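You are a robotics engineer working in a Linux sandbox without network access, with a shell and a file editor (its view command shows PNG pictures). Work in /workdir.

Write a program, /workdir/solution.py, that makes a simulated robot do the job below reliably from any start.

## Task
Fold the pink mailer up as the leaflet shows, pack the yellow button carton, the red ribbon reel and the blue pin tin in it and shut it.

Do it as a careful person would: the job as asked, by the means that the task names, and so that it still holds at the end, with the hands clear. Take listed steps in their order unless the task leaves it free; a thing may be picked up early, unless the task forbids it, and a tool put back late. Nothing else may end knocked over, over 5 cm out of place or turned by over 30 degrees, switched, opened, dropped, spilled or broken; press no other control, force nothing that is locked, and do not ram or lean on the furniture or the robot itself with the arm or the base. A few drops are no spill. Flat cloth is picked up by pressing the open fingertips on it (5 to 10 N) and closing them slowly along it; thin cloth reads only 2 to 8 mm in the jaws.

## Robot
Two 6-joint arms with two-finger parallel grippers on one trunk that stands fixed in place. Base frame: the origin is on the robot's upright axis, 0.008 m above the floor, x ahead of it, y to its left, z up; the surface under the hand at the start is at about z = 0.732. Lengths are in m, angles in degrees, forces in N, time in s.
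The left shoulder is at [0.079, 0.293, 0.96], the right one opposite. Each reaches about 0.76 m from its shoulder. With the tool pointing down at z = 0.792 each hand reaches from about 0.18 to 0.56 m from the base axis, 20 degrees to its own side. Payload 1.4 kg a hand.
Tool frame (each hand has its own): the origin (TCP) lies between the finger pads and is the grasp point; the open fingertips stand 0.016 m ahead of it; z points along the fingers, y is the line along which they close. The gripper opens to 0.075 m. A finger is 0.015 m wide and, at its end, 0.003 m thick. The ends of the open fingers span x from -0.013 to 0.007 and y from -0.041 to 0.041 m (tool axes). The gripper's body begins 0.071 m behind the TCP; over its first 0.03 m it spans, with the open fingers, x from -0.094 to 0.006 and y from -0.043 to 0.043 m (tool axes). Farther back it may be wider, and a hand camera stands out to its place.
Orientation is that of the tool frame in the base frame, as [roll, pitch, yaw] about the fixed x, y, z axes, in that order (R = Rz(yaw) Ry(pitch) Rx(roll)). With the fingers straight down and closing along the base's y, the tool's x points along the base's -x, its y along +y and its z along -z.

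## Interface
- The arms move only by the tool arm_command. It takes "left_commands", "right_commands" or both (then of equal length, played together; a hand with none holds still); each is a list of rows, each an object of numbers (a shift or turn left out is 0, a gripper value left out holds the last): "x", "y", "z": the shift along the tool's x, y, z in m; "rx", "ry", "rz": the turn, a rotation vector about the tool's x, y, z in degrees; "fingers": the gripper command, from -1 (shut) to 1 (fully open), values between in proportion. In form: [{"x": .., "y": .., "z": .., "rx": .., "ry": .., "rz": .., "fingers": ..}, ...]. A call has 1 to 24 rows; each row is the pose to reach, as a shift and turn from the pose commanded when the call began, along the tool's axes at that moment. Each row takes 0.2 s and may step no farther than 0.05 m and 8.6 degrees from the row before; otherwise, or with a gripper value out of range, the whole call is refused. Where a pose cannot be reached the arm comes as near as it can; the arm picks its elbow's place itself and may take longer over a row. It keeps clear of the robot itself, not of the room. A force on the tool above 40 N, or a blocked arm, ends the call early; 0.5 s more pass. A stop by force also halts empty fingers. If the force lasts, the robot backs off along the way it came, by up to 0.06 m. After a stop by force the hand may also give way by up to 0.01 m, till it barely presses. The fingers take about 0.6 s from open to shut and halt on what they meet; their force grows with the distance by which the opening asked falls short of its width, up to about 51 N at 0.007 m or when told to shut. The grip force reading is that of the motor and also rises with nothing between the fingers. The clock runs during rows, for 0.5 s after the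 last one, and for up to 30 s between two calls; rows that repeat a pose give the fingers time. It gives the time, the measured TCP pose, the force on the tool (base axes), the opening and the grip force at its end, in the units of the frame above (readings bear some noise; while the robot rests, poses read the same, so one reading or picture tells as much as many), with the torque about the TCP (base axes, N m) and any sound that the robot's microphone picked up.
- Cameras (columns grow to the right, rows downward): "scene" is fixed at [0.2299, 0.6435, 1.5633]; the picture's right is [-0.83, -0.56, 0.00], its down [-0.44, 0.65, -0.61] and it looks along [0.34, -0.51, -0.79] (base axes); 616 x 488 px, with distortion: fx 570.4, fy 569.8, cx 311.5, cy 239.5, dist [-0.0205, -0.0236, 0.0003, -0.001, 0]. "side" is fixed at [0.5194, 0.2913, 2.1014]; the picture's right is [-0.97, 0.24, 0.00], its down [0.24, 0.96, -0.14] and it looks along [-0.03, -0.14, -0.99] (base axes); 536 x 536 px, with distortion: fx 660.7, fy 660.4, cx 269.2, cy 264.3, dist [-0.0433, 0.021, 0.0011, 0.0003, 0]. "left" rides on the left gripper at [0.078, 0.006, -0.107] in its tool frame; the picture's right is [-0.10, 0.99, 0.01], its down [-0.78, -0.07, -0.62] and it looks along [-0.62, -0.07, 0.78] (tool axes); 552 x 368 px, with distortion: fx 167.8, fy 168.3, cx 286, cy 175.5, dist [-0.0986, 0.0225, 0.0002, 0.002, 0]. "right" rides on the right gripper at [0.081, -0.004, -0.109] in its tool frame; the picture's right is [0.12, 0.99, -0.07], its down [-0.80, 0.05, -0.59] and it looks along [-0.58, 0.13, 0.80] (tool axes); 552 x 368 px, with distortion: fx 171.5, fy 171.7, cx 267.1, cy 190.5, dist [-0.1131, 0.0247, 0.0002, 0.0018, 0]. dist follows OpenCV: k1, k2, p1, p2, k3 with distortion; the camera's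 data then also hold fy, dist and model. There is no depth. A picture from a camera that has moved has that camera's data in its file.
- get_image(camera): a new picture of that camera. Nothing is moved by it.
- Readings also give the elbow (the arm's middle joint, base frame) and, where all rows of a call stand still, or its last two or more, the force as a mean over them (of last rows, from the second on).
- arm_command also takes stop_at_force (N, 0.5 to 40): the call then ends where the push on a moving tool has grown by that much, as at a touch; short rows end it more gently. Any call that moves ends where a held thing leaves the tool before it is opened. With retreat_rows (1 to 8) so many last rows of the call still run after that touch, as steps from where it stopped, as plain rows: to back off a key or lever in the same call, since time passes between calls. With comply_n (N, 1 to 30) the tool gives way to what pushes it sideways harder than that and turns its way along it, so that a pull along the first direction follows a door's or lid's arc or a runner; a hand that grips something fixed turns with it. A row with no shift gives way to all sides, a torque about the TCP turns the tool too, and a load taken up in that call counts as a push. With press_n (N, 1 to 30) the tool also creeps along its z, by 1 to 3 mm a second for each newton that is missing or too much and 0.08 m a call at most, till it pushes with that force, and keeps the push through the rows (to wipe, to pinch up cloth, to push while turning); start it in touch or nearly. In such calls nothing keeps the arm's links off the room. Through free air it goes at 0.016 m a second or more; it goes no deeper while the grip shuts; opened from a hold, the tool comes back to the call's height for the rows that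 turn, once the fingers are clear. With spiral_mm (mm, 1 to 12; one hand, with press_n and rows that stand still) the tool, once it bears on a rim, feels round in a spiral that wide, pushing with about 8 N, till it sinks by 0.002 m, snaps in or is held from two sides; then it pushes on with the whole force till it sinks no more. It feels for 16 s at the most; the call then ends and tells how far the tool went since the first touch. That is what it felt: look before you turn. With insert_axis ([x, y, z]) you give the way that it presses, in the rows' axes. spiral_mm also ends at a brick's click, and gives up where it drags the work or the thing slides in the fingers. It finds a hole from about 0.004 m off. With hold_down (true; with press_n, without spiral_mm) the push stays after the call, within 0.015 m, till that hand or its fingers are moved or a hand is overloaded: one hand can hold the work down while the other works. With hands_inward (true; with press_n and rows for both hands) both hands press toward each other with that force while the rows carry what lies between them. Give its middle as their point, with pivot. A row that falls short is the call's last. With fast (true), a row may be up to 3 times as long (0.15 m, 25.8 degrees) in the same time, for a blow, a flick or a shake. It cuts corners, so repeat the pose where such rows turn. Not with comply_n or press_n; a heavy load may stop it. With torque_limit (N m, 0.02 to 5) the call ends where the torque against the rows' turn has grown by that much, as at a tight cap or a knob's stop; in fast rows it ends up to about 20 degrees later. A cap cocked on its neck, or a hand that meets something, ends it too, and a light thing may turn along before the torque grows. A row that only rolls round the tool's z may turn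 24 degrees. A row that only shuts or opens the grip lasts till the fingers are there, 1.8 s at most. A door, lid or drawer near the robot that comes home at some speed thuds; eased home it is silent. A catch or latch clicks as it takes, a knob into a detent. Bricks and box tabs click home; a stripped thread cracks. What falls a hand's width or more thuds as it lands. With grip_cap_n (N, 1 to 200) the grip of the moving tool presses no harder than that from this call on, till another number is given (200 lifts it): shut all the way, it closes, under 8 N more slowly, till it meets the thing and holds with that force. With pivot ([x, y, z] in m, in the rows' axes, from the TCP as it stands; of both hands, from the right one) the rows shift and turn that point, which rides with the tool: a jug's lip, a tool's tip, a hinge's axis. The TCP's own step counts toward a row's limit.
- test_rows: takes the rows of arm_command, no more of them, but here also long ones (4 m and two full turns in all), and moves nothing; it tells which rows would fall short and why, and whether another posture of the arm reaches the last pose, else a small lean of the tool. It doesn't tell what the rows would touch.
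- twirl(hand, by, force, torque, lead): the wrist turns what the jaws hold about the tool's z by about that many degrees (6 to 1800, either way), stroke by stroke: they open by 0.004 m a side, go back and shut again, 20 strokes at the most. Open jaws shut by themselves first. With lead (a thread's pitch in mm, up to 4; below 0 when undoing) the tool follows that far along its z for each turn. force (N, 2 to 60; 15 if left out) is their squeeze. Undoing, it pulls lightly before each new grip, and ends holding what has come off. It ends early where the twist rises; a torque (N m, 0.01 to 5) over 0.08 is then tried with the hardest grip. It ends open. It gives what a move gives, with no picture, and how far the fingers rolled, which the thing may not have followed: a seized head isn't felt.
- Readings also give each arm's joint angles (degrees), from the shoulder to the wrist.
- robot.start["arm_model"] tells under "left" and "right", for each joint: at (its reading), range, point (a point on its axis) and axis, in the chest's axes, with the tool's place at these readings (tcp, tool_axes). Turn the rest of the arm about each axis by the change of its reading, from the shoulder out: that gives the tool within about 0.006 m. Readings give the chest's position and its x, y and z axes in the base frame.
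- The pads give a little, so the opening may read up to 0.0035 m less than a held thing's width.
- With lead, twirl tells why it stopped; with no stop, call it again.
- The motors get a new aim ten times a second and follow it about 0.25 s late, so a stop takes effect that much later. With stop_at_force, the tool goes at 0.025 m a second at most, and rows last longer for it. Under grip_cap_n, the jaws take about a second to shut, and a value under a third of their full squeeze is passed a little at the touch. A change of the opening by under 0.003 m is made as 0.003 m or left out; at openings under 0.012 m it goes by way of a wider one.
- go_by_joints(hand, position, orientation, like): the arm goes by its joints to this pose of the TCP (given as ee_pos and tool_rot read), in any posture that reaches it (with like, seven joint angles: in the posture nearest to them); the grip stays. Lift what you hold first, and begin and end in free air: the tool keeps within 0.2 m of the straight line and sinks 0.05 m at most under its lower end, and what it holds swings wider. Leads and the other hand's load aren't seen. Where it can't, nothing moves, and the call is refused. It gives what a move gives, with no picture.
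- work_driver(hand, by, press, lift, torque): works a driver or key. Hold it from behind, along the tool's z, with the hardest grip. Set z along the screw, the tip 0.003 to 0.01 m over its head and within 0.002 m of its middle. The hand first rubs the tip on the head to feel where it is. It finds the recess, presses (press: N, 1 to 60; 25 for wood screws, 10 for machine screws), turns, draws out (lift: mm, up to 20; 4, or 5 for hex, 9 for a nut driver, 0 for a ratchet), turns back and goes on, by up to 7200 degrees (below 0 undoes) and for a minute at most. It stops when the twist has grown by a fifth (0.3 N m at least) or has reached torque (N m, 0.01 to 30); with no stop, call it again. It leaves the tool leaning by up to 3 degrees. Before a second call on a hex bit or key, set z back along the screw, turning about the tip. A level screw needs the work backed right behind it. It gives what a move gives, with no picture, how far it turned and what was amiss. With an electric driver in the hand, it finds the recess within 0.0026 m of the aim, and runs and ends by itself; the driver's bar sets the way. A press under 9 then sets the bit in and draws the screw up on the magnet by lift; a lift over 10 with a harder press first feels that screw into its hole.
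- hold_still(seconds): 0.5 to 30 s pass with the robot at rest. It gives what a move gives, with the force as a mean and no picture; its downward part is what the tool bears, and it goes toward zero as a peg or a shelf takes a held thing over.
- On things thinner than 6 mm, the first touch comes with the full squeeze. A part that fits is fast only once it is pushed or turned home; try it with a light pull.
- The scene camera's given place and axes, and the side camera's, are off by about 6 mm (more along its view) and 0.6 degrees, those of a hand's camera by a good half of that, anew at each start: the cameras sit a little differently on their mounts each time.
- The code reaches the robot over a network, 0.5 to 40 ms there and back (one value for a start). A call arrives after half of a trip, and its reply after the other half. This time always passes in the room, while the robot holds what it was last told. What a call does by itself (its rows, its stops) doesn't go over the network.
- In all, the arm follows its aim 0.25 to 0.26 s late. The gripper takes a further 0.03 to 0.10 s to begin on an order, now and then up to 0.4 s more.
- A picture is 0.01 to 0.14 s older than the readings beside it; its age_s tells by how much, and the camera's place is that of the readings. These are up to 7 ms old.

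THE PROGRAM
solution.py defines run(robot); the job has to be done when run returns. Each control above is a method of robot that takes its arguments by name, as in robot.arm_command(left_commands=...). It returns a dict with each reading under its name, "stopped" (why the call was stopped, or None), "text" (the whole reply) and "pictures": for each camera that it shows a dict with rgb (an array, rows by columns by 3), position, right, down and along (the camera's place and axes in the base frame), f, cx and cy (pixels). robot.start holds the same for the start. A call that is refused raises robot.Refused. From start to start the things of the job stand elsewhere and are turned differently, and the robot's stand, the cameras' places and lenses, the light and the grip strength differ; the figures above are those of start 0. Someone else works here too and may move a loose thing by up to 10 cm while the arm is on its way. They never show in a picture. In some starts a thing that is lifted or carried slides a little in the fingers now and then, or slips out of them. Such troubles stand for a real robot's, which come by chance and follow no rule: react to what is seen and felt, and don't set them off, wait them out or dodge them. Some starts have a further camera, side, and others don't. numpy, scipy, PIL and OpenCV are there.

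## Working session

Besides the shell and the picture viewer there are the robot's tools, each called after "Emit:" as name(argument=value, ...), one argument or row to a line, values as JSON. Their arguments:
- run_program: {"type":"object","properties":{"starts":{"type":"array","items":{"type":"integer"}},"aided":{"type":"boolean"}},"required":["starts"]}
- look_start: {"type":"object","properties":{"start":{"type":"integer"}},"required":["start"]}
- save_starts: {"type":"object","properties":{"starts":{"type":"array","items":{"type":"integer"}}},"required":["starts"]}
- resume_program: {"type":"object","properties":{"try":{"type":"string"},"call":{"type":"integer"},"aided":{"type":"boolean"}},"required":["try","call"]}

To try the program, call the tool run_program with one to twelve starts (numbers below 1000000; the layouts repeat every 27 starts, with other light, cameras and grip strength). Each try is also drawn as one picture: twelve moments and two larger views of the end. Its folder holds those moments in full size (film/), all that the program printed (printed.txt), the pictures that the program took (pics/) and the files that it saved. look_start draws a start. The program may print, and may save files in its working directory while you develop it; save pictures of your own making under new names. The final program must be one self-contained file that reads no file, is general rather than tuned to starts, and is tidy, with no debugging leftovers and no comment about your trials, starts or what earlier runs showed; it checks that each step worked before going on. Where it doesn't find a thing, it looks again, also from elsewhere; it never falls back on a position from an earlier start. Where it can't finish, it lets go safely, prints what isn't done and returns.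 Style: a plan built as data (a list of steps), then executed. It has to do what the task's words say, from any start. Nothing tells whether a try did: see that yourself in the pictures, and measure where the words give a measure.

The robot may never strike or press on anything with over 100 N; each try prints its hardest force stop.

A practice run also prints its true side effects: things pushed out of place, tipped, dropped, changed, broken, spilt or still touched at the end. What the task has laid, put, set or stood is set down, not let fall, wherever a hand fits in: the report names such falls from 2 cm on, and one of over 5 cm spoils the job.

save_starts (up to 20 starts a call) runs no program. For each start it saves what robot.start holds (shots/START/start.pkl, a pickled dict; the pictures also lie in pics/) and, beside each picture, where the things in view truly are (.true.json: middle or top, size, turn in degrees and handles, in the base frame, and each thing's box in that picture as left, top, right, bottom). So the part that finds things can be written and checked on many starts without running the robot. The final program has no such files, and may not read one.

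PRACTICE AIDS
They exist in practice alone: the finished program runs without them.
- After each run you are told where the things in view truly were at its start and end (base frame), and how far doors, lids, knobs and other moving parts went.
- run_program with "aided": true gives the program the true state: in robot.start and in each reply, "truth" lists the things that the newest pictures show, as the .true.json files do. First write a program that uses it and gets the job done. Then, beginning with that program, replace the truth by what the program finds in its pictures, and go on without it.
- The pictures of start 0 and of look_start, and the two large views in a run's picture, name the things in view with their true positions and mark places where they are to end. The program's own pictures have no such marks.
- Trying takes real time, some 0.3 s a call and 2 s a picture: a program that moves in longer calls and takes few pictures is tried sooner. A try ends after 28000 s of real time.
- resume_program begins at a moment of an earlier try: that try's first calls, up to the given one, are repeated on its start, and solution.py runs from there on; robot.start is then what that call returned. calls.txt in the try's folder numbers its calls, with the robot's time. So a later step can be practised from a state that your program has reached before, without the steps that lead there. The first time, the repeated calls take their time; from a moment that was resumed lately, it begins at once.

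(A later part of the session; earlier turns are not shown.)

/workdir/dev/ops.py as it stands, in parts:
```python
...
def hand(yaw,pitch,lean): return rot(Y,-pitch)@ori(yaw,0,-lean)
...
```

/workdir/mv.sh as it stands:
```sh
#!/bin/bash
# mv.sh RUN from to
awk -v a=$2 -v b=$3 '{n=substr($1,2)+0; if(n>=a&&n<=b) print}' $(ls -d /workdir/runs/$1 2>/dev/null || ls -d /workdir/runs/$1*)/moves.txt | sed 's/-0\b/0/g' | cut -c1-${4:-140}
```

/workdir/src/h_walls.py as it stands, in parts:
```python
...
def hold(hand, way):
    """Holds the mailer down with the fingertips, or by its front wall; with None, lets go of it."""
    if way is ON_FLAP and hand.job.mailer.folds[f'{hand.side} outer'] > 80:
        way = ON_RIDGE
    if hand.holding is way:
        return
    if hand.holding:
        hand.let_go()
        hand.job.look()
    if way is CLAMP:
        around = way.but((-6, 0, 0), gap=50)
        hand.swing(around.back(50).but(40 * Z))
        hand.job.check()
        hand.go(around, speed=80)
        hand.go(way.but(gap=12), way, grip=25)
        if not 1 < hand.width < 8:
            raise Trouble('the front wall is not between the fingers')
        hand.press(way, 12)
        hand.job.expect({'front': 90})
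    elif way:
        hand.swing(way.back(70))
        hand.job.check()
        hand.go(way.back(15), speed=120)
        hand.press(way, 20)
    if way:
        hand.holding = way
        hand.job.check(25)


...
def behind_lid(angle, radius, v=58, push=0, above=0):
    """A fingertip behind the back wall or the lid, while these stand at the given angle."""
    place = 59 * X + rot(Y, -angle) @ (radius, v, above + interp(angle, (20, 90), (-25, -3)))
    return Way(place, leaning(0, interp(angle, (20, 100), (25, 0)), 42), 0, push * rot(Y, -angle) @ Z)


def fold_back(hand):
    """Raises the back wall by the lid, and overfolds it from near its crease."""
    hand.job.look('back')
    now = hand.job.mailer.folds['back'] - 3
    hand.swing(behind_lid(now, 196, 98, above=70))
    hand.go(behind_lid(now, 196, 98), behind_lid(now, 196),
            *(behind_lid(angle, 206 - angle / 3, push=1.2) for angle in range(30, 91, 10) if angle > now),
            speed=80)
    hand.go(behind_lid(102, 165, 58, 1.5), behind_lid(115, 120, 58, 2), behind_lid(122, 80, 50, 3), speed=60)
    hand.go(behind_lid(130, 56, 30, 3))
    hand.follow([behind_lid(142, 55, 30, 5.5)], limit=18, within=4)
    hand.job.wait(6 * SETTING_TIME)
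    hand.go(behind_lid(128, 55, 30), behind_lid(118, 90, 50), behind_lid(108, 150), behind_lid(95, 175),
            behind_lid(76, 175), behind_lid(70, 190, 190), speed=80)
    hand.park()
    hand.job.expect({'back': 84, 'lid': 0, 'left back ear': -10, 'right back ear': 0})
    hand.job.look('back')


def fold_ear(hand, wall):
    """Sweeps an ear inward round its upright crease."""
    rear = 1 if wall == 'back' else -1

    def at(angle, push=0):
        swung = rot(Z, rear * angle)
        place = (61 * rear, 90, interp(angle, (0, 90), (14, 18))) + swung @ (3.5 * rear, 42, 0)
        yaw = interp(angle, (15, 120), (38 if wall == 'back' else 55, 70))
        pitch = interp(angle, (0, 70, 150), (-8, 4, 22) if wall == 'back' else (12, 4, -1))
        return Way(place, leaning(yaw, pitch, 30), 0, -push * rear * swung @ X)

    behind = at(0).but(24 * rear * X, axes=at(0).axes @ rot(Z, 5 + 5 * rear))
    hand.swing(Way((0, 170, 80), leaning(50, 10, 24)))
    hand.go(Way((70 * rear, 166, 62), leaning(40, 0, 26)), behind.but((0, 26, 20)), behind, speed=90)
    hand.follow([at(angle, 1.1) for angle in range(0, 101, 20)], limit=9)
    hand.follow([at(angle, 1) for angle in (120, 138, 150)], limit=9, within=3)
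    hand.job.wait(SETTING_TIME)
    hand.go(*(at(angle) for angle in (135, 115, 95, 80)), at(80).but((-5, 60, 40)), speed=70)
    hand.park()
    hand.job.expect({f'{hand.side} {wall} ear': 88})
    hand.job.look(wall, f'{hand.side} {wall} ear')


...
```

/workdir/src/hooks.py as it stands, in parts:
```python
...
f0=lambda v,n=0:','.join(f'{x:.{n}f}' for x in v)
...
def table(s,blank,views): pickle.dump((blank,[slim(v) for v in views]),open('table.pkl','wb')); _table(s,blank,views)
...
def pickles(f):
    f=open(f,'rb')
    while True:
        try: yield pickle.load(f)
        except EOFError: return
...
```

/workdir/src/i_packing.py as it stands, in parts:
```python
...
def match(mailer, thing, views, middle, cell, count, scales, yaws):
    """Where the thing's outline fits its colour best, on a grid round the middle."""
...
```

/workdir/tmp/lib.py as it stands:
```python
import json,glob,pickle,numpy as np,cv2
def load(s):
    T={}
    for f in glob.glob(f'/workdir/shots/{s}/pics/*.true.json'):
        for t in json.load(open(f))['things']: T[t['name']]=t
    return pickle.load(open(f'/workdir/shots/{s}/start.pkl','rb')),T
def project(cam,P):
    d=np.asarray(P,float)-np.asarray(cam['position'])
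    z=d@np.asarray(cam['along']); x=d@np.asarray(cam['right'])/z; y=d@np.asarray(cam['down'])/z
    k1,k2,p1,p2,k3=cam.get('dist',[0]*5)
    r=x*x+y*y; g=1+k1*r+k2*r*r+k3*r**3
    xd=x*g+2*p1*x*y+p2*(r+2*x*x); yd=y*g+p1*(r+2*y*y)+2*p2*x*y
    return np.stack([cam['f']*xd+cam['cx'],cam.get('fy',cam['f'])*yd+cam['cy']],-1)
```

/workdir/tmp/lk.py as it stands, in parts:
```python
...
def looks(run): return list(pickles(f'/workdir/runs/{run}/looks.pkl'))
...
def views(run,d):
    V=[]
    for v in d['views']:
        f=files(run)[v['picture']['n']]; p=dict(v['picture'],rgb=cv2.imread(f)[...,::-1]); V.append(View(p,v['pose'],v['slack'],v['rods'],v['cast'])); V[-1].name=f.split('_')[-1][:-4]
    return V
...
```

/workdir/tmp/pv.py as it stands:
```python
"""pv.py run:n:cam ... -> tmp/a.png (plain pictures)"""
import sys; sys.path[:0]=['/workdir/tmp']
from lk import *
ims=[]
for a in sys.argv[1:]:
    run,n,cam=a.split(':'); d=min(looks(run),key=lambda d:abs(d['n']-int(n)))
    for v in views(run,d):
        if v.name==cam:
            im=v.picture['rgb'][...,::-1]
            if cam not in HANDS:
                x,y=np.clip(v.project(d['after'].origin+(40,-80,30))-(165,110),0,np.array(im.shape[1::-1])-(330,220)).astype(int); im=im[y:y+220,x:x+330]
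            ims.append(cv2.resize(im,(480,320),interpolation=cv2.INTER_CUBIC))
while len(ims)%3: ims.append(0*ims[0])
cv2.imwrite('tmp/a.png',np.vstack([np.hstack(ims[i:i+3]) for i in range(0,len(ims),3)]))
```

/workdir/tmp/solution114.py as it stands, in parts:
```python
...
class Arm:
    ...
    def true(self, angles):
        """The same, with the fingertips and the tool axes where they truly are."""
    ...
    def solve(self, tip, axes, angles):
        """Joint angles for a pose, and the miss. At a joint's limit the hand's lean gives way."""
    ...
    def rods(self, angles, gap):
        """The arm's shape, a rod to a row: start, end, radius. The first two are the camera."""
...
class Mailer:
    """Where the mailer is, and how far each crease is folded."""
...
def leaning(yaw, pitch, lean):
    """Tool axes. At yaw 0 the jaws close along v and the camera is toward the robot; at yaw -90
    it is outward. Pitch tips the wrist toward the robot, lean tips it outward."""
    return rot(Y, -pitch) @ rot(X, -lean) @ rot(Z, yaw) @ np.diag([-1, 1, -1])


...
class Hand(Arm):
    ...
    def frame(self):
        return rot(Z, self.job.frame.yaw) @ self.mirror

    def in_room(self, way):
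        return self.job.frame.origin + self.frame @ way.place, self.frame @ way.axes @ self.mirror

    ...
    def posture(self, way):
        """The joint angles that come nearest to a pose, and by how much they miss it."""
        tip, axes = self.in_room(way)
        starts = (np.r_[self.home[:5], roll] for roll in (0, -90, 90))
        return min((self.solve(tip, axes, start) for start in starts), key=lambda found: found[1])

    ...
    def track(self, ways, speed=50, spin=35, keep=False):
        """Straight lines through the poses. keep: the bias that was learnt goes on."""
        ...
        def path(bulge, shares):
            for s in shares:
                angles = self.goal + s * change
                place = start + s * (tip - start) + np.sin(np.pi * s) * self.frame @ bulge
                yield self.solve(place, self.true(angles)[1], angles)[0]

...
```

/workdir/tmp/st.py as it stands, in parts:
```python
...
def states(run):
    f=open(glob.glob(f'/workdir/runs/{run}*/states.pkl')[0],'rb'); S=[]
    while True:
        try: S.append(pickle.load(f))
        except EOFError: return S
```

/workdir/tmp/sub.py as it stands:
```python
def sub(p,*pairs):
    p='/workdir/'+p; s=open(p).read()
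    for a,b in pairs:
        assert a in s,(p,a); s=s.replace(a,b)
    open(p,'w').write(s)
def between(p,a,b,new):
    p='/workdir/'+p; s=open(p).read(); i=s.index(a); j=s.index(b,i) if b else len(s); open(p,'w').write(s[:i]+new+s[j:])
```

View /workdir/tmp/a.png

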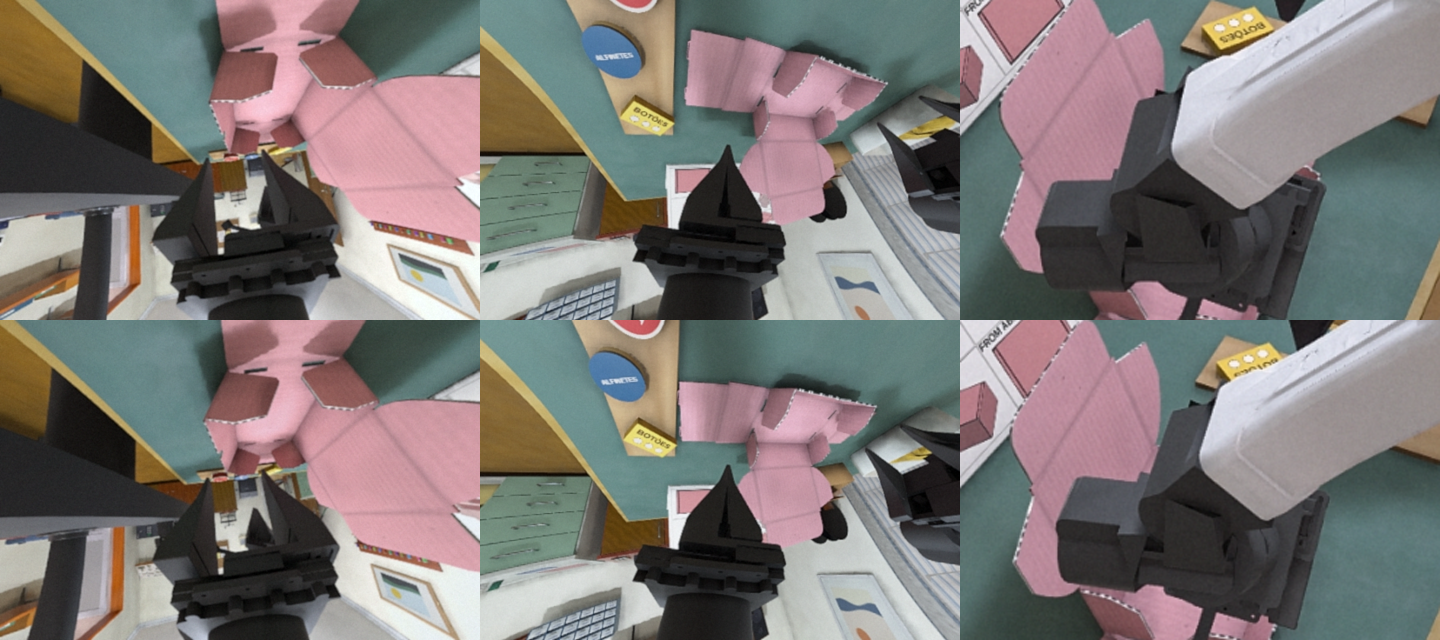

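```bash
cd /workdir && cat tmp/dry.py; cat > tmp/reach62.py <<'E'
import sys; sys.path[:0]=['/workdir/src','/workdir/tmp']
from hooks import *
for run in sys.argv[1:]:
  job=[d for d in pickles(f'runs/{run}/states.pkl') if d['i']==7][0]['job']
  h=job.hands['left']; print(run,job.frame.origin,job.frame.yaw)
  a=h.posture(behind_lid(142,55,30))[0]
  W=[behind_lid(142,55,30),behind_lid(128, 55, 30), behind_lid(118, 90, 50), behind_lid(108, 150), behind_lid(95, 175),behind_lid(76, 175), behind_lid(70, 190, 190)]
  for w in W:
    a,m=h.solve(*h.in_room(w),a); print(f0(w.place),f0(a),'%.1f'%m)
print(h.limits)
E
python3 tmp/reach62.py 132_start62 132_start57
```

```text
import sys,time,pickle,traceback; sys.path[:0]=['/workdir/src','/workdir/tmp']
from lib import load
from z_plan import *
st,T=load(7)
W={}; FOOT=[]
def note(k,v,lim):
    if v<lim:
        fr=[f for f in traceback.extract_stack() if '/src/' in f.filename and f.filename.split('/')[-1][0] in 'ghij']; k+=f'@{fr[-1].lineno}' if fr else ''
        W[k]=min(W.get(k,999),round(v))
def balls(r): return np.vstack([np.c_[r[:,:3]*s+r[:,3:6]*(1-s),r[:,6]] for s in np.linspace(0,1,6)])
def reach(s,tip,axes,q):
    q,m=s.solve(tip,axes,q); p,R,_,_=s.true(q); lim=''.join(str(j+1) for j in range(6) if abs(q[j]-s.limits[:,j]).min()<6.1)
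    note(f'{s.side[0]}J{lim}',-norm(turn(R@axes.T)),-8); note('MISS',-m,-7); return q
Hand.reach=reach
import j_lid; j_lid.gape=lambda *a:0
class Dry(Job):
    def play(s,tracks,grip=None):
        for h,tr in tracks.items():
            B=balls(h.other.rods(h.other.goal,h.other.gap)); L=s.mailer.balls(); L=L[L[:,2]>815]
            for k,(q,g,l) in list(enumerate(tr))[::-2]:
                r=h.rods(q,g); rc=h.rods(q+l,g); note(h.side[0]+'T',clearance(rc,TRUNK),15); note('arms',clearance(r,B),8); note('armsC',clearance(rc,B),8); len(L) and [note(h.side[0]+'Lid'+n,clearance(x,L),10) for n,x in (('Cam',r[:2]),('Body',r[2:7]),('Arm',r[-4:]))]; note(h.side[0]+'Z',(np.minimum(r[:6,2],r[:6,5])-r[:6,6]).min()-740,5)
                b=balls(r); b[:,:3]=(b[:,:3]-s.frame.origin)@rot(Z,s.frame.yaw); FOOT.append(b)
            h.rows(tr); h.readings=h.goal; h.width=max(h.gap,2.4)
    def look(s,*a,**k): s.frame=s.mailer; return [0]*4
    def wait(s,t): pass
class R: start=st
def dry(x,y,yaw,steps,folds={},feet=None):
    j=Dry(R); j.mailer=j.frame=Mailer(np.array([x,y,740.]),yaw).folded(folds); out=[]
    for h in j.hands.values(): h.errors['tilt']*=0; h.park()
    for i in steps:
        W.clear(); FOOT.clear(); s=PLAN[i]
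        if s.action in (make_room,pack): continue
        try: attempt(j,s)
        except Trouble as e: W[str(e)]=0
        if s.action is lift_front: j.expect({'front':17})
        if s.action is fold_ear: j.expect({s.details[0]:71})
        if W: out.append(f'{i}:'+','.join(f'{k}{v:+}' for k,v in W.items()))
        if feet is not None: feet[i]=np.vstack(FOOT)
    return ' '.join(out)
if __name__=='__main__':
    from multiprocessing import Pool
    a,b=map(int,sys.argv[1:3]); P=list(eval(sys.argv[3])); F={} if a<12 else {k:90 for k in BLANK.names[1:] if k not in(('lid','tuck','left wing','right wing') if a<26 else ('lid','tuck'))}
    print({i:PLAN[i].action.__name__ for i in range(a,b)})
    def f(p): return dry(*p,range(a,b),F)
    if len(sys.argv)>4:
        feet={}; dry(*P[0],range(a,b),F,feet); ims=[]
        for i,B in feet.items():
            im=np.zeros((220,260,3),np.uint8); px=lambda u,v:(int(130-v/3),int(125-u/3))
            for top,c in((130,(90,60,0)),(82,(0,140,255)),(30,(0,0,255))):
                for u,v,w,r in B[B[:,2]-B[:,3]<top]: cv2.circle(im,px(u,v),int(r/3+.5),c,-1)
            for p in BLANK.point[BLANK.cut]: cv2.circle(im,px(*p[:2]),0,(255,255,255))
            lo=B[B[:,2]-B[:,3]<82]; k=(lo[:,1]+lo[:,3]).argmax(); l2=B[B[:,2]-B[:,3]<30]
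            cv2.putText(im,f'{i} {PLAN[i].action.__name__} v{lo[k,1]+lo[k,3]:.0f}@{lo[k,0]:.0f} {(l2[:,1]-l2[:,3]).min() if len(l2) else 0:.0f}',(2,12),0,.42,(0,255,255)); ims.append(im)
        ims+=[0*im]*(-len(ims)%5); cv2.imwrite('tmp/a.png',np.vstack([np.hstack(ims[i:i+5]) for i in range(0,len(ims),5)]))
    else:
        for p,r in zip(P,Pool(2).map(f,P)): print(p,r)
132_start62 [377.6 217.  740. ] 2.7353390368398727
18,30,36 -10,42,104,38,51,-14 0.0
28,30,45 -10,42,101,41,51,-14 0.0
19,50,81 -13,38,100,50,52,-18 0.0
16,58,144 -14,31,94,63,52,-20 0.0
47,58,175 -13,34,82,70,51,-19 0.0
109,58,168 -12,44,66,69,50,-17 0.0
133,190,175 -20,56,35,82,75,-7 18.1
132_start57 [385.8 128.9 740. ] 3.973673531502425
18,30,36 2,41,108,27,48,9 0.0
28,30,45 2,41,104,30,48,9 0.0
19,50,81 -1,35,105,39,48,5 0.0
16,58,144 -2,28,100,52,48,3 0.0
47,58,175 -2,31,88,60,48,3 0.0
109,58,168 -2,40,74,59,48,3 0.0
133,190,175 -19,53,48,82,47,-18 0.5
[[-148.  -88.    2.  -88.    2. -118.]
 [ 173.  118.  175.   88.  178.  118.]]
```

```bash
cd /workdir && python3 - <<'E'
import re,glob,collections
S=collections.defaultdict(list)
for f in sorted(glob.glob('runs/1[0-3][0-9]_start*/log.txt')):
    for l in open(f):
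        m=re.match(r'#\d+ \d+s \[(\d+)\] (make_room|slide_blank).* ok (-?\d+),(-?\d+),(-?\d+)',l)
        if m: S[int(m[1])].append(tuple(map(int,m.groups()[2:])))
import numpy as np
for k,v in sorted(S.items()):
    a=np.array(v); print(k,len(a),a.min(0),a.max(0),sorted(set(v),key=lambda p:-p[1])[:4],sorted(set(v),key=lambda p:-p[0])[:4])
E
OMP_NUM_THREADS=1 python3 tmp/dry.py 2 18 "[(380,220,3),(380,260,3),(380,260,15),(420,220,3),(440,150,0),(440,60,0),(400,200,-6)]" | sed -E 's/[lr](Lid[A-Za-z]+|T|Z|J[0-9]*)@[0-9]+[-+][0-9]+,?//g'
```

```text
1 69 [353  41  -8] [473 225  25] [(353, 225, -5), (410, 223, 9), (410, 222, 9), (411, 217, 9)] [(473, 215, 5), (471, 205, 7), (470, 82, 4), (468, 78, 3)]
4 56 [348  58  -5] [429 225  13] [(351, 225, 9), (352, 220, 1), (420, 215, 6), (386, 214, 9)] [(429, 123, 3), (427, 125, 3), (426, 122, 3), (420, 215, 6)]
6 51 [368  64  -4] [430 224  17] [(377, 224, 3), (378, 217, 3), (414, 213, 5), (381, 211, 9)] [(430, 121, 3), (426, 122, 3), (424, 123, 3), (421, 84, -3)]
12 50 [378  34  -3] [425 239  11] [(412, 239, 6), (414, 237, 6), (380, 234, 9), (381, 233, 9)] [(425, 148, 5), (423, 120, 3), (422, 149, 5), (416, 112, -3)]
15 45 [379   7   0] [429 163   7] [(410, 163, 6), (386, 157, 6), (411, 149, 0), (385, 148, 6)] [(429, 79, 3), (429, 80, 3), (427, 70, 3), (411, 149, 0)]
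18 49 [379  13  -6] [431 169   9] [(382, 169, 8), (380, 167, 9), (382, 161, 9), (409, 154, 6)] [(431, 68, 3), (428, 71, 3), (427, 71, 3), (426, 56, 3)]
{2: 'lift_front', 3: 'fold_front', 4: 'make_room', 5: 'lift_back', 6: 'make_room', 7: 'fold_back', 8: 'fold_ear', 9: 'fold_ear', 10: 'fold_ear', 11: 'fold_ear', 12: 'make_room', 13: 'roll_side', 14: 'lock_side', 15: 'make_room', 16: 'roll_side', 17: 'lock_side'}
(380, 220, 3) 7: 8: 13: 16:
(380, 260, 3) 7:MISS@140-11 8: 10: 11: 13: 16:
(380, 260, 15) 5: 8: 10:MISS@160-8, 13:MISS@175-8,MISS@176-12, 16:
(420, 220, 3) 7:MISS@140-9 8:MISS@160-9, 10: 13:MISS@176-8, 16:
(440, 150, 0) 7: 8: 13: 16:
(440, 60, 0) 7: 8: 13: 16:
(400, 200, -6) 7:MISS@140-10 8:MISS@160-9, 11: 13:armsC@268+3 16:
```

```bash
cd /workdir && cat > tmp/reach2.py <<'E'
import sys; sys.path[:0]=['/workdir/src','/workdir/tmp']
from hooks import *
job=[d for d in pickles('runs/132_start62/states.pkl') if d['i']==7][0]['job']
def ear(angle,rear=1):
    swung = rot(Z, rear * angle)
    place = (61 * rear, 90, interp(angle, (0, 90), (14, 18))) + swung @ (3.5 * rear, 42, 0)
    return Way(place,leaning(38,-8,30))
behind = ear(0).but(24  * X, axes=ear(0).axes @ rot(Z, 10))
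for spot in (378,217,3),(380,250,3),(420,230,3),(400,200,-6),(380,250,13),(430,100,3):
  job.frame=Mailer(np.array([*spot[:2],740.]),spot[2]); print(spot)
  for side,ws in ('left',[behind_lid(70,190,190),behind_lid(70,190,190).but(axes=leaning(0,20,30)),behind_lid(70,190,190).but(axes=leaning(0,20,20)),behind_lid(70,190,175).but(axes=leaning(0,22,25)),Way((70, 166, 62), leaning(40, 0, 26)),behind.but((0,26,20)),behind,behind_lid(28,196,98,above=70)]),('right',[behind_lid(63,195,170),behind_lid(63,195),behind_lid(76,195),behind_lid(76,195,170)]):
    h=job.hands[side]
    print('  ',side,*['%.0f(J3 %.0f)'%(h.posture(w)[1],h.posture(w)[0][2]) for w in ws])
E
python3 tmp/reach2.py
```

```text
(378, 217, 3)
   left 3(J3 43) 0(J3 57) 0(J3 65) 0(J3 68) 0(J3 74) 0(J3 50) 0(J3 57) 0(J3 37)
   right 1(J3 35) 4(J3 35) 2(J3 35) 0(J3 46)
(380, 250, 3)
   left 4(J3 39) 0(J3 43) 0(J3 56) 0(J3 60) 0(J3 65) 0(J3 40) 0(J3 46) 1(J3 35)
   right 2(J3 35) 6(J3 35) 4(J3 35) 0(J3 35)
(420, 230, 3)
   left 5(J3 35) 1(J3 35) 0(J3 39) 0(J3 44) 0(J3 51) 12(J3 35) 1(J3 35) 3(J3 35)
   right 4(J3 35) 8(J3 35) 6(J3 35) 2(J3 35)
(400, 200, -6)
   left 11(J3 35) 1(J3 35) 0(J3 35) 0(J3 41) 0(J3 48) 11(J3 35) 2(J3 35) 3(J3 35)
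   right 0(J3 59) 2(J3 35) 0(J3 35) 0(J3 70)
(380, 250, 13)
   left 2(J3 48) 0(J3 67) 0(J3 74) 0(J3 77) 0(J3 83) 0(J3 62) 0(J3 67) 0(J3 52)
   right 6(J3 35) 10(J3 35) 7(J3 35) 5(J3 35)
(430, 100, 3)
   left 1(J3 35) 0(J3 58) 0(J3 60) 0(J3 65) 0(J3 72) 0(J3 43) 0(J3 47) 1(J3 35)
   right 2(J3 35) 4(J3 35) 2(J3 35) 1(J3 35)
```

```bash
cd /workdir && python3 - <<'E'
import sys; sys.path[:0]=['tmp']
from sub import *
sub('src/h_walls.py',
("        around = way.but((-6, 0, 0), gap=50)\n","        around = way.but(interp(hand.job.mailer.folds['front'], (50, 90), (-28, -6)) * X, gap=50)\n"),
("behind_lid(76, 175), behind_lid(70, 190, 190), speed=80)","behind_lid(76, 175), behind_lid(70, 190, 190).but(axes=leaning(0, 18, 30)), speed=80)"),
("    hand.go(Way((70 * rear, 166, 62), leaning(40, 0, 26)), behind.but((0, 26, 20)), behind, speed=90)","    hand.go(Way((70 * rear, 166, 62), leaning(40, 0, 26)), behind.but((0, 22, 14)), behind, speed=90)"))
E
OMP_NUM_THREADS=1 python3 tmp/dry.py 7 14 "[(380,220,3),(380,260,3),(420,220,3),(400,200,-6),(385,100,3)]"; cut -c1-190 runs/132_start57/log.txt | grep -v "'heard'" | grep -v " look q" | head -70
```

```text
{7: 'fold_back', 8: 'fold_ear', 9: 'fold_ear', 10: 'fold_ear', 11: 'fold_ear', 12: 'make_room', 13: 'roll_side'}
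(380, 220, 3) 7:lZ@133-10 8:lLidBody@162+2 13:rJ@176-14
(380, 260, 3) 7:lJ@132-8,lZ@133-14 8:lLidBody@162+2 10:rJ@160-9 11:rJ6@162-9 13:rJ@176-20,rJ@240-13,rJ@268-11,rJ@269-9
(420, 220, 3) 7:lJ@132-13,lJ@133-12,lJ4@133-11,lZ@133-23,lJ4@140-16 8:lJ4@160-20,MISS@160-9,lLidBody@162+2 10:rJ@160-12 13:rJ@175-12,rJ@176-22,MISS@176-8,rJ@240-9
(400, 200, -6) 7:lJ@132-14,lJ@133-13,lZ@133-23,lJ4@140-22,MISS@140-9 8:lJ4@160-17,MISS@160-9,lLidBody@162+2 11:rJ6@162-13,rJ6@164-12 13:armsC@268+3
(385, 100, 3) 7:lZ@133-5 8:lLidBody@162+2
#123 96s [0] calibrate  ok 316,128,23
#145 115s [1] slide_blank  FAIL the blank did not slide all the way 369,138,14
#171 126s [1] slide_blank  ok 375,135,9
#198 145s [2] lift_front left ok 375,135,9 front=19
#269 186s [3] fold_front right ok 375,135,9 front=82
#303 206s [4] make_room right ok 375,141,9 front=90
#342 236s [5] lift_back right ok 375,142,9 back=30
#348 240s [6] make_room right ok 386,129,4
#399 308s [7] fold_back left ok 386,127,4 front=78 back=85 Lbear=-20 Rbear=-8
#403 313s EXTRA {'stopped in row 9 (left hand)': 'the force on the tool passed its limit at 40 N (the readings are from after the stop); the commanded pose is now the measured one'}
#403 313s [8] fold_ear left back FAIL Trouble('stopped in row 9 (left hand): the force on the tool passed its limit at 40 N (the readings are from after the stop); the commanded pose is no['
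#470 359s [8] fold_ear left back ok 386,129,4 back=76 Lbear=85
#505 386s [9] fold_ear left front ok 386,129,4 front=70 Lfear=87
#564 424s [10] fold_ear right back ok 386,129,4 Rbear=85
#597 450s [11] fold_ear right front ok 386,129,4 Rfear=87
#631 470s [12] make_room right ok 389,153,8 front=89
#740 543s [13] roll_side right ok 390,157,9 Rinner=96 back=88 Rtop=83 Rfear=90 Router=90 Rbear=90
#760 557s [14] lock_side right ok 389,157,9 Rinner=86 Rtop=93
#794 578s [15] make_room left ok 391,119,6
#877 631s [16] roll_side left ok 393,117,6 Louter=90 Lbear=90 Ltop=89 Linner=90
#897 645s [17] lock_side left ok 393,117,6 Ltop=92 Linner=87
#903 649s [18] make_room left ok 383,70,3
#967 710s [19] pack right ok 383,68,3
#1019 765s [20] pack right ok 387,73,2
#1071 818s [21] pack right ok 388,73,2
#1075 818s [22] pack right ok 388,74,2
#1079 818s [23] pack right ok 388,74,2
#1138 866s [24] fold_wing right ok 386,74,3 Rwing=91
#1203 909s [25] fold_wing left ok 385,73,3 Lwing=88
#1220 935s [26] bend_tuck left ok 388,71,2 tuck=59
#1336 1026s [27] shut_lid right ok 344,66,-2 lid=92 tuck=88
#1336 1026s end real 1991 cpu 124
```

```bash
cd /workdir && ls runs/132_start57 | head -20; cat runs/132_start57/printed.txt | cut -c1-300; ./mv.sh 132_start57 385 430 150; ./mv.sh 132_start57 1220 1340 150
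```

```text
cal.txt
calls.txt
film
film.png
log.txt
looks.pkl
moves.txt
pics
printed.txt
solution.py
states.pkl
table.pkl
slide the blank within reach: the blank did not slide all the way
fold the left back ear in: stopped in row 9 (left hand): the force on the tool passed its limit at 40 N (the readings are from after the stop); the commanded pose is now the measured one
#386 fold_back:136 l 5,50,66 e-14,0,-4 f-1,-1,1 g1 c2,-1,0,-1 back=132
#388 fold_back:137 l 21,30,44 e-4,0,-1 f-2,0,-1 g1 c2,-1,0,-1 back=135 lid=2 Rbear=-3
#390 fold_back:138 l 17,30,39 e0,0,3 f-3,-2,-5 g1 c2,-1,0,-1 back=140 Lbear=-4 Rbear=-8
#393 fold_back:140 l 132,193,176 e-1,3,0 f0,-1,0 g1 c1,0,0,0 back=85 Lbear=-20
#395 fold_back:142 l 0,190,131 e0,0,1 f0,0,0 g1 c1,0,0,0 
#401 fold_ear:159 l 0,171,79 e0,1,-1 f0,-1,1 g1 c1,0,0,0 Lbear=-8
#403 fold_ear:160 l 74,161,50 e0,0,0 f0,0,0 g1 c1,0,0,0 
#405 - l 74,160,49 e0,-1,-1 f0,0,1 g1 c2,1,0,0 
#407 - l 81,186,147 e2,0,3 f-2,1,-1 g1 c2,1,0,0 
#409 - l -1,187,130 e-1,-3,0 f-1,4,0 g1 c2,1,0,0 
#412 - r 2,128,3 e1,0,1 f0,0,0 g0 c2,1,0,0 
#414 - r -6,156,90 e-1,-2,-2 f0,2,0 g0 c2,1,0,0 
#416 - r -3,190,125 e-3,0,-5 f0,2,2 g0 c2,1,0,0 
#423 hold:33 r -12,172,54 e-3,1,-1 f0,0,0 g0 c1,0,0,0 
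#429 hold:35 r -5,139,10 e-3,2,-2 f0,0,1 g0 c1,0,0,0 
#1222 hold:20 r -59,35,30 e2,-2,3 f0,0,0 g32 c0,0,0,-1 
#1224 hold:20 r -56,68,118 e4,-3,4 f0,0,-1 g32 c0,0,0,-1 
#1226 hold:20 r 2,189,130 e2,-1,0 f0,0,0 g0 c0,0,0,-1 
#1232 take_tuck:76 l -55,122,170 e-1,2,0 f0,-1,-1 g0 c-2,-1,0,-1 
#1234 take_tuck:77 r 61,95,233 e1,0,1 f0,0,0 g64 c-2,-1,0,-1 
#1240 take_tuck:79 l -14,30,151 e0,0,1 f0,0,-1 g0 c-2,-1,0,-1 
#1242 take_tuck:80 r 59,6,200 e-1,1,-4 f0,0,1 g64 c-2,-1,0,-1 
#1244 take_tuck:82 r 54,7,190 e0,2,-1 f0,-1,-1 g64 c-2,-1,0,-1 lid=3 tuck=63
#1246 take_tuck:82 r 46,7,188 e-1,2,0 f0,-1,-2 g64 c-2,-1,0,-1 tuck=68
#1248 take_tuck:82 r 36,7,178 e-2,2,-2 f0,-1,-2 g64 c-1,-1,0,-1 lid=8 tuck=78
#1250 take_tuck:82 r 37,6,172 e-2,1,-1 f1,-1,-4 g64 c-1,-1,0,-1 tuck=88
#1252 take_tuck:82 r 42,5,165 e2,0,-1 f2,-1,-4 g64 c-1,-1,0,-1 tuck=100
#1254 take_tuck:82 r 49,4,164 e6,-1,3 f2,-1,-4 g64 c-1,-1,0,-1 lid=4 tuck=109
#1256 take_tuck:82 r 44,5,160 e1,0,-1 f1,-1,-4 g64 c-1,-1,0,-1 lid=8
#1258 take_tuck:82 r 38,4,162 e-1,-1,4 f1,-1,-4 g48 c-1,-1,0,-1 
#1260 take_tuck:83 l -53,183,149 e1,3,-1 f0,-1,1 g0 c-1,-1,0,-1 
#1262 lower_lid:89 l 99,141,76 e1,2,0 f1,-1,0 g68 c-1,-1,0,-1 
#1264 lower_lid:90 l 96,19,33 e-2,-1,-1 f0,0,0 g68 c-1,-1,0,-1 
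#1270 lower_lid:94 l 67,22,20 e1,3,-6 f-1,0,-8 g68 c-1,-1,0,-1 
#1272 lower_lid:95 r 20,3,152 e-6,-2,-2 f0,0,-3 g42 c-2,-1,0,-1 tuck=113
#1274 lower_lid:95 r 21,4,152 e-5,-1,-1 f1,0,-3 g42 c-2,-1,0,-1 
#1276 lower_lid:95 r 15,4,148 e4,-1,3 f0,0,-3 g45 c-2,-1,0,-1 lid=12 tuck=116
#1278 lower_lid:95 r 15,5,147 e5,0,2 f0,0,-3 g44 c-5,-2,0,-1 lid=9 tuck=121
#1280 lower_lid:95 r 15,5,146 e5,0,1 f0,0,-4 g44 c-6,-2,0,-1 
#1282 lower_lid:95 r -2,5,134 e1,0,-1 f0,0,-3 g44 c-12,-2,0,-2 lid=18 tuck=127
#1284 lower_lid:95 r -9,5,127 e5,0,4 f0,-1,-4 g44 c-14,-3,0,-2 lid=23 tuck=130
#1286 lower_lid:95 r -9,4,128 e5,-1,4 f0,-1,-4 g44 c-14,-3,0,-2 
#1288 lower_lid:95 r -10,5,127 e4,0,3 f0,-1,-4 g44 c-14,-3,0,-2 
#1290 lower_lid:95 r -12,5,125 e3,0,2 f0,-1,-4 g44 c-14,-3,0,-2 
#1296 lower_lid:94 l 68,21,20 e2,1,-6 f-1,0,-7 g67 c0,-1,0,0 lid=26
#1298 lower_lid:95 r -17,6,118 e-3,1,-5 f-1,1,-2 g44 c-12,-4,0,-2 lid=32
#1300 lower_lid:95 r -16,5,121 e-2,0,-2 f0,0,-3 g44 c-13,-4,0,-2 
#1302 lower_lid:95 r -25,6,110 e-1,1,0 f1,-2,-3 g44 c-14,-4,0,-2 lid=39
#1304 lower_lid:95 r -29,3,94 e1,-2,-1 f-1,3,1 g44 c-13,-3,0,-2 lid=50
#1306 lower_lid:95 r -26,2,87 e5,-3,9 f1,0,-3 g47 c-12,-3,0,-2 
#1308 lower_lid:95 r -26,1,87 e5,-4,10 f1,0,-4 g48 c-12,-3,0,-2 
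#1310 lower_lid:95 r -26,1,86 e4,-4,9 f2,0,-5 g48 c-12,-3,0,-2 
#1312 lower_lid:95 r -26,2,86 e5,-3,8 f1,-1,-6 g48 c-12,-3,0,-2 
#1314 shut_lid:142 r -74,12,64 e-21,7,-14 f-2,1,-2 g73 c-34,-8,0,-2 lid=91 tuck=88
#1316 shut_lid:143 l 68,19,23 e0,-2,3 f0,0,0 g68 c-34,-8,0,-2 
#1318 shut_lid:143 l 77,57,107 e3,-1,4 f-1,0,-1 g68 c-34,-8,0,-2 
#1320 shut_lid:143 l 1,190,130 e1,0,0 f0,-1,1 g0 c-34,-8,0,-2 
#1322 shut_lid:145 r -74,12,63 e-11,7,-9 f-2,-1,-2 g72 c-33,-8,0,-2 
#1324 shut_lid:145 r -71,8,61 e-2,3,0 f0,-2,-8 g72 c-31,-4,0,-2 
#1326 shut_lid:145 r -73,9,59 e-4,4,-3 f-1,0,-13 g73 c-31,-4,0,-2 
#1329 shut_lid:147 r -36,94,172 e-1,-1,-1 f0,1,1 g73 c-31,-4,0,-2 
#1331 shut_lid:148 r -1,191,129 e-1,1,-1 f0,0,0 g28 c-31,-4,0,-2 
```

```bash
cd /workdir && for r in runs/13[12]_*; do n=$(grep -E '\[26\].* ok' $r/log.txt | head -1 | sed -E 's/.* ok ([-0-9,]+).*/\1/'); m=$(grep -E '\[27\].* ok' $r/log.txt | head -1 | sed -E 's/.* ok ([-0-9,]+).*/\1/'); echo "$r $n -> $m"; grep -B1 -E 'lower_lid:94' $r/moves.txt | sed -n 4p | cut -c1-100;  grep -B1 -E 'shut_lid:142' $r/moves.txt | cut -c1-100; done | sed 's/-0\b/0/g'
```

```text
runs/131_start54 383,116,4 -> 372,116,0
#1250 lower_lid:96 r -28,3,80 e-1,-2,2 f2,-1,-4 g50 c1,-1,0,0 lid=64 tuck=117
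#1252 shut_lid:142 r -70,16,63 e-17,11,-15 f-1,0,-3 g72 c-10,-6,0,0 lid=91 tuck=88
runs/131_start55 395,101,3 -> 368,101,-1
#1298 lower_lid:96 r -28,1,80 e-1,-4,2 f2,1,-1 g50 c1,3,0,0 lid=64 tuck=117
#1300 shut_lid:142 r -70,16,65 e-17,11,-12 f-2,0,-2 g72 c-27,-5,0,-4 lid=89 tuck=91
runs/131_start56 390,174,7 -> 346,167,3
#1455 lower_lid:96 r -27,0,81 e0,-5,3 f2,0,-1 g50 c2,1,0,0 
#1457 shut_lid:142 r -67,14,68 e-14,9,-10 f-2,0,-3 g72 c-40,-8,0,-2 Ltop=93 lid=84 tuck=95
runs/131_start59 395,73,1 -> 362,71,1
#1250 lower_lid:96 r -27,1,79 e0,-4,1 f-1,4,-1 g49 c-5,1,0,-1 lid=63 tuck=123
#1252 shut_lid:142 r -69,17,63 e-17,12,-14 f-2,1,-2 g72 c-33,-10,0,-1 lid=91 tuck=88
runs/131_start60 439,74,2 -> 405,71,2
#1372 lower_lid:96 r -25,4,82 e2,-1,4 f6,-4,-6 g49 c-15,1,0,-1 
#1374 shut_lid:142 r -70,8,72 e-17,3,-6 f-3,0,-7 g73 c-36,-4,0,-1 lid=79 tuck=98
runs/131_start63 393,60,0 -> 368,62,-1
#1238 lower_lid:96 r -26,3,81 e1,-2,3 f5,-4,-4 g49 c0,1,0,0 lid=62 Rwing=88
#1240 shut_lid:142 r -67,14,64 e-14,9,-13 f-2,-1,-3 g72 c-28,-4,0,0 lid=90 tuck=90
runs/131_start64 392,106,4 -> 366,104,2
#1238 lower_lid:96 r -27,2,79 e0,-3,2 f5,-2,-2 g49 c0,2,0,-1 lid=63
#1240 shut_lid:142 r -67,13,64 e-15,8,-14 f-2,1,-2 g72 c-29,-5,0,-2 lid=90 tuck=90
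runs/131_start66 396,13,-3 -> 350,9,-3
#1276 lower_lid:96 r -23,0,86 e4,-5,8 f0,1,-7 g50 c-8,3,0,-2 
#1278 shut_lid:142 r -72,14,63 e-19,9,-15 f-4,1,-4 g72 c-46,-9,0,-1 lid=91 tuck=88
runs/132_start57 388,71,2 -> 344,66,-2
#1290 lower_lid:95 r -12,5,125 e3,0,2 f0,-1,-4 g44 c-14,-3,0,-2 
#1312 lower_lid:95 r -26,2,86 e5,-3,8 f1,-1,-6 g48 c-12,-3,0,-2 
#1314 shut_lid:142 r -74,12,64 e-21,7,-14 f-2,1,-2 g73 c-34,-8,0,-2 lid=91 tuck=88
runs/132_start58 395,12,-2 -> 391,11,-3
#1266 lower_lid:95 r -18,6,120 e-3,1,-3 f2,1,-4 g43 c-1,-3,0,-1 lid=40
#1280 lower_lid:95 r -30,7,78 e0,2,0 f5,0,-4 g46 c5,-1,0,1 lid=69
#1282 shut_lid:142 r -62,16,65 e-9,11,-13 f-2,-1,-1 g72 c1,-3,0,1 lid=88 tuck=91
runs/132_start60 437,66,1 -> 427,67,1
#1699 lower_lid:95 r -18,6,120 e-4,1,-3 f1,-2,-3 g43 c-6,-2,0,-1 
#1715 lower_lid:95 r -29,4,81 e1,-1,3 f4,-3,-4 g49 c-2,0,0,0 lid=64 tuck=118
#1717 shut_lid:142 r -68,11,68 e-16,6,-10 f0,-2,-4 g72 c-6,-2,0,0 lid=88 Rwing=89 tuck=92
runs/132_start61 395,17,-3 -> 388,18,-5
#1230 lower_lid:95 r -17,6,120 e-3,1,-3 f0,-1,-3 g43 c-4,0,0,0 
#1244 lower_lid:95 r -31,3,81 e0,-2,4 f2,-1,-2 g47 c6,0,0,0 lid=66 tuck=110
#1246 shut_lid:142 r -68,12,68 e-15,7,-9 f0,0,-3 g72 c0,-1,0,-1 lid=86 tuck=93
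runs/132_start62  -> 
runs/132_start65 390,27,1 -> 356,19,-3
#1230 lower_lid:95 r -12,8,126 e2,3,2 f1,-3,-6 g43 c-7,-5,0,-1 lid=30 tuck=123
#1248 lower_lid:95 r -28,3,80 e2,-2,3 f2,0,-1 g47 c-1,-1,0,-1 
#1250 shut_lid:142 r -66,13,68 e-13,8,-10 f-1,0,-3 g72 c-23,-7,0,-1 lid=85 tuck=94
runs/132_start66 399,13,-2 -> 398,25,-4
#1242 lower_lid:95 r -13,4,125 e2,-1,1 f0,-1,-5 g43 c-5,1,0,0 lid=31
#1266 lower_lid:95 r -30,1,80 e1,-4,3 f2,0,0 g48 c4,2,0,0 
#1268 shut_lid:142 r -59,6,77 e-7,1,-1 f-2,-1,-4 g72 c-2,-3,0,0 lid=79 tuck=99
runs/132_start67 392,127,3 -> 377,125,3
#1218 lower_lid:95 r -12,5,124 e3,0,1 f0,0,-3 g44 c-3,-1,0,0 lid=34
#1238 lower_lid:95 r -29,5,81 e1,0,4 f4,-3,-4 g46 c-2,-2,0,0 lid=65 tuck=117
#1240 shut_lid:142 r -60,3,75 e-7,-2,-3 f-1,0,-3 g72 c-10,-3,0,0 lid=80 tuck=98
```

```bash
cd /workdir && python3 tmp/pv.py 132_start57:1268:scene 132_start57:1294:scene 132_start57:1294:left 132_start57:1294:right 132_start57:399:scene 132_start57:1336:scene
```

```text
(no output)
```

View /workdir/tmp/a.png

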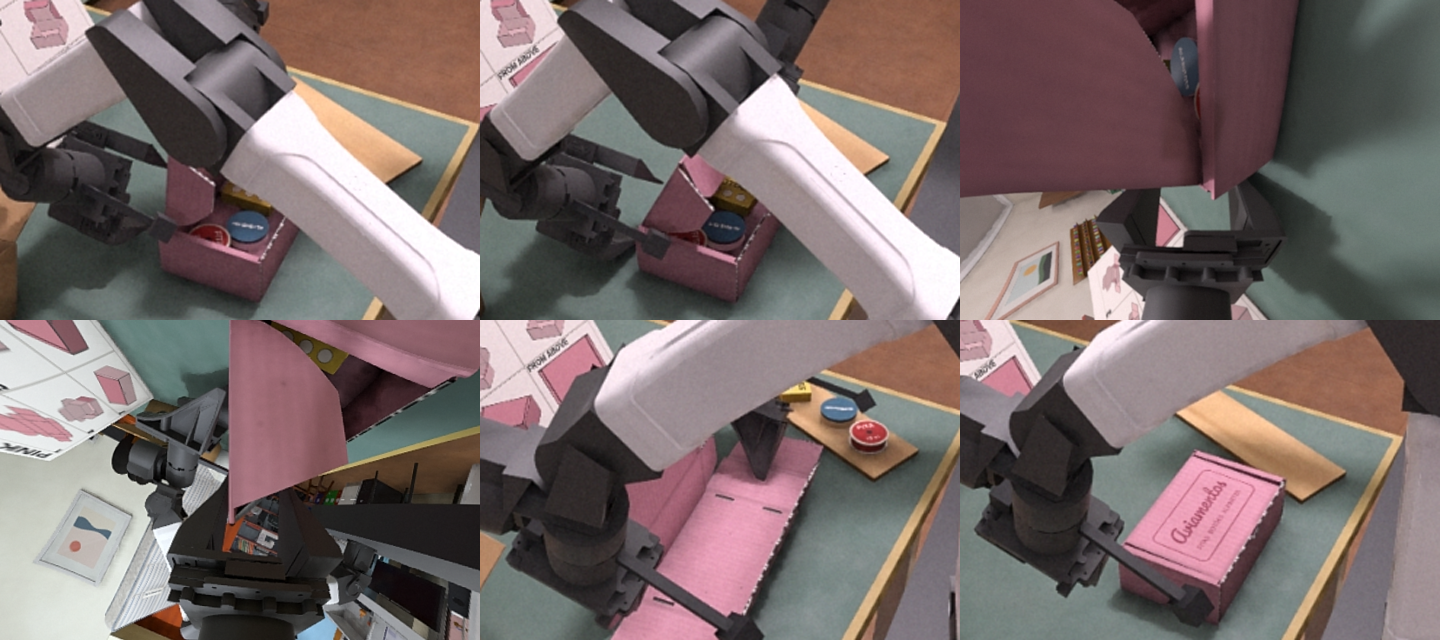

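```bash
cd /workdir && grep -l 'passed its limit' runs/1[0-3][0-9]_*/log.txt | while read f; do grep -H 'FAIL.*passed its limit' $f | sed -E "s/Trouble.*stopped in/ /; s/: the force.*\[/ [/" | cut -c1-170; done; python3 - <<'E'
import sys; sys.path[:0]=['/workdir/tmp']
from lk import *
run='132_start57'; d=min(looks(run),key=lambda d:abs(d['n']-420)); V=views(run,d); print([v.name for v in V])
ims=[cv2.resize(v.picture['rgb'][...,::-1],(640,460)) for v in V if v.name in('scene','left')]
cv2.imwrite('tmp/a.png',np.hstack(ims))
job=[d for d in pickles(f'runs/{run}/states.pkl') if d['i']==8][0]['job']; h=job.hands['left']
def ear(angle,rear=1):
    swung = rot(Z, rear * angle)
    place = (61 * rear, 90, interp(angle, (0, 90), (14, 18))) + swung @ (3.5 * rear, 42, 0)
    return Way(place,leaning(38,-8,30))
behind = ear(0).but(24  * X, axes=ear(0).axes @ rot(Z, 10))
h.goal=h.posture(Way((0, 170, 80), leaning(50, 10, 24)))[0]; h.gap=0
for q,g,l in h.track([Way((70, 166, 62), leaning(40, 0, 26)), behind.but((0, 26, 20)), behind], speed=90):
    r=h.rods(q,0); print(f0(q),f0((h.true(q)[0]-job.frame.origin)@h.frame),'cam',f0(r[1,:3]),'things',f0(job.table.at(job.table.to_things,r[:7,:3])))
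E
```

```text
runs/102_start20/log.txt:#385 421s [11] roll_side left FAIL   row 7 (left hand) ['roll_side:211', 'raise_flat_side:184', 'go:132'] 394,163,-0 Router=6
runs/105_start8/log.txt:#151 158s [2] lift_front left FAIL   row 2 (left hand) ['lift_front:58', 'swing:156', 'play:54'] 362,226,-5
runs/109_start2/log.txt:#542 619s [19] pack right FAIL   row 2 (right hand) ['pack:181', 'go:132', 'play:54'] 382,106,3 Linner=86 lid=-4
runs/132_start57/log.txt:#403 313s [8] fold_ear left back FAIL   row 9 (left hand) ['fold_ear:160', 'go:137', 'play:57'] 386,127,4 Lbear=-8
['scene', 'right', 'left', 'side']
-18,28,112,39,64,33 14,169,76 cam 310,289,957 things 141,212,115,83,153,124,101
-17,33,106,43,64,32 28,168,73 cam 327,292,955 things 141,202,111,65,135,106,83
-16,37,100,46,64,31 42,168,69 cam 343,295,953 things 137,201,107,49,119,88,65
-15,42,93,50,65,30 56,167,66 cam 360,298,950 things 124,195,89,32,105,71,49
-15,47,85,55,65,28 70,166,62 cam 377,301,948 things 105,185,71,19,91,57,32
-14,52,79,59,64,25 76,163,53 cam 386,307,939 things 93,172,61,21,86,56,27
-13,57,72,63,63,21 82,161,43 cam 395,313,930 things 81,164,49,23,77,49,28
-13,63,64,68,62,18 88,158,34 cam 404,319,921 things 69,150,37,27,74,49,27
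-11,63,66,65,61,20 89,145,24 cam 405,306,911 things 75,158,44,45,80,61,43
-10,63,67,62,61,21 89,132,14 cam 406,293,901 things 82,165,53,57,95,73,55
```

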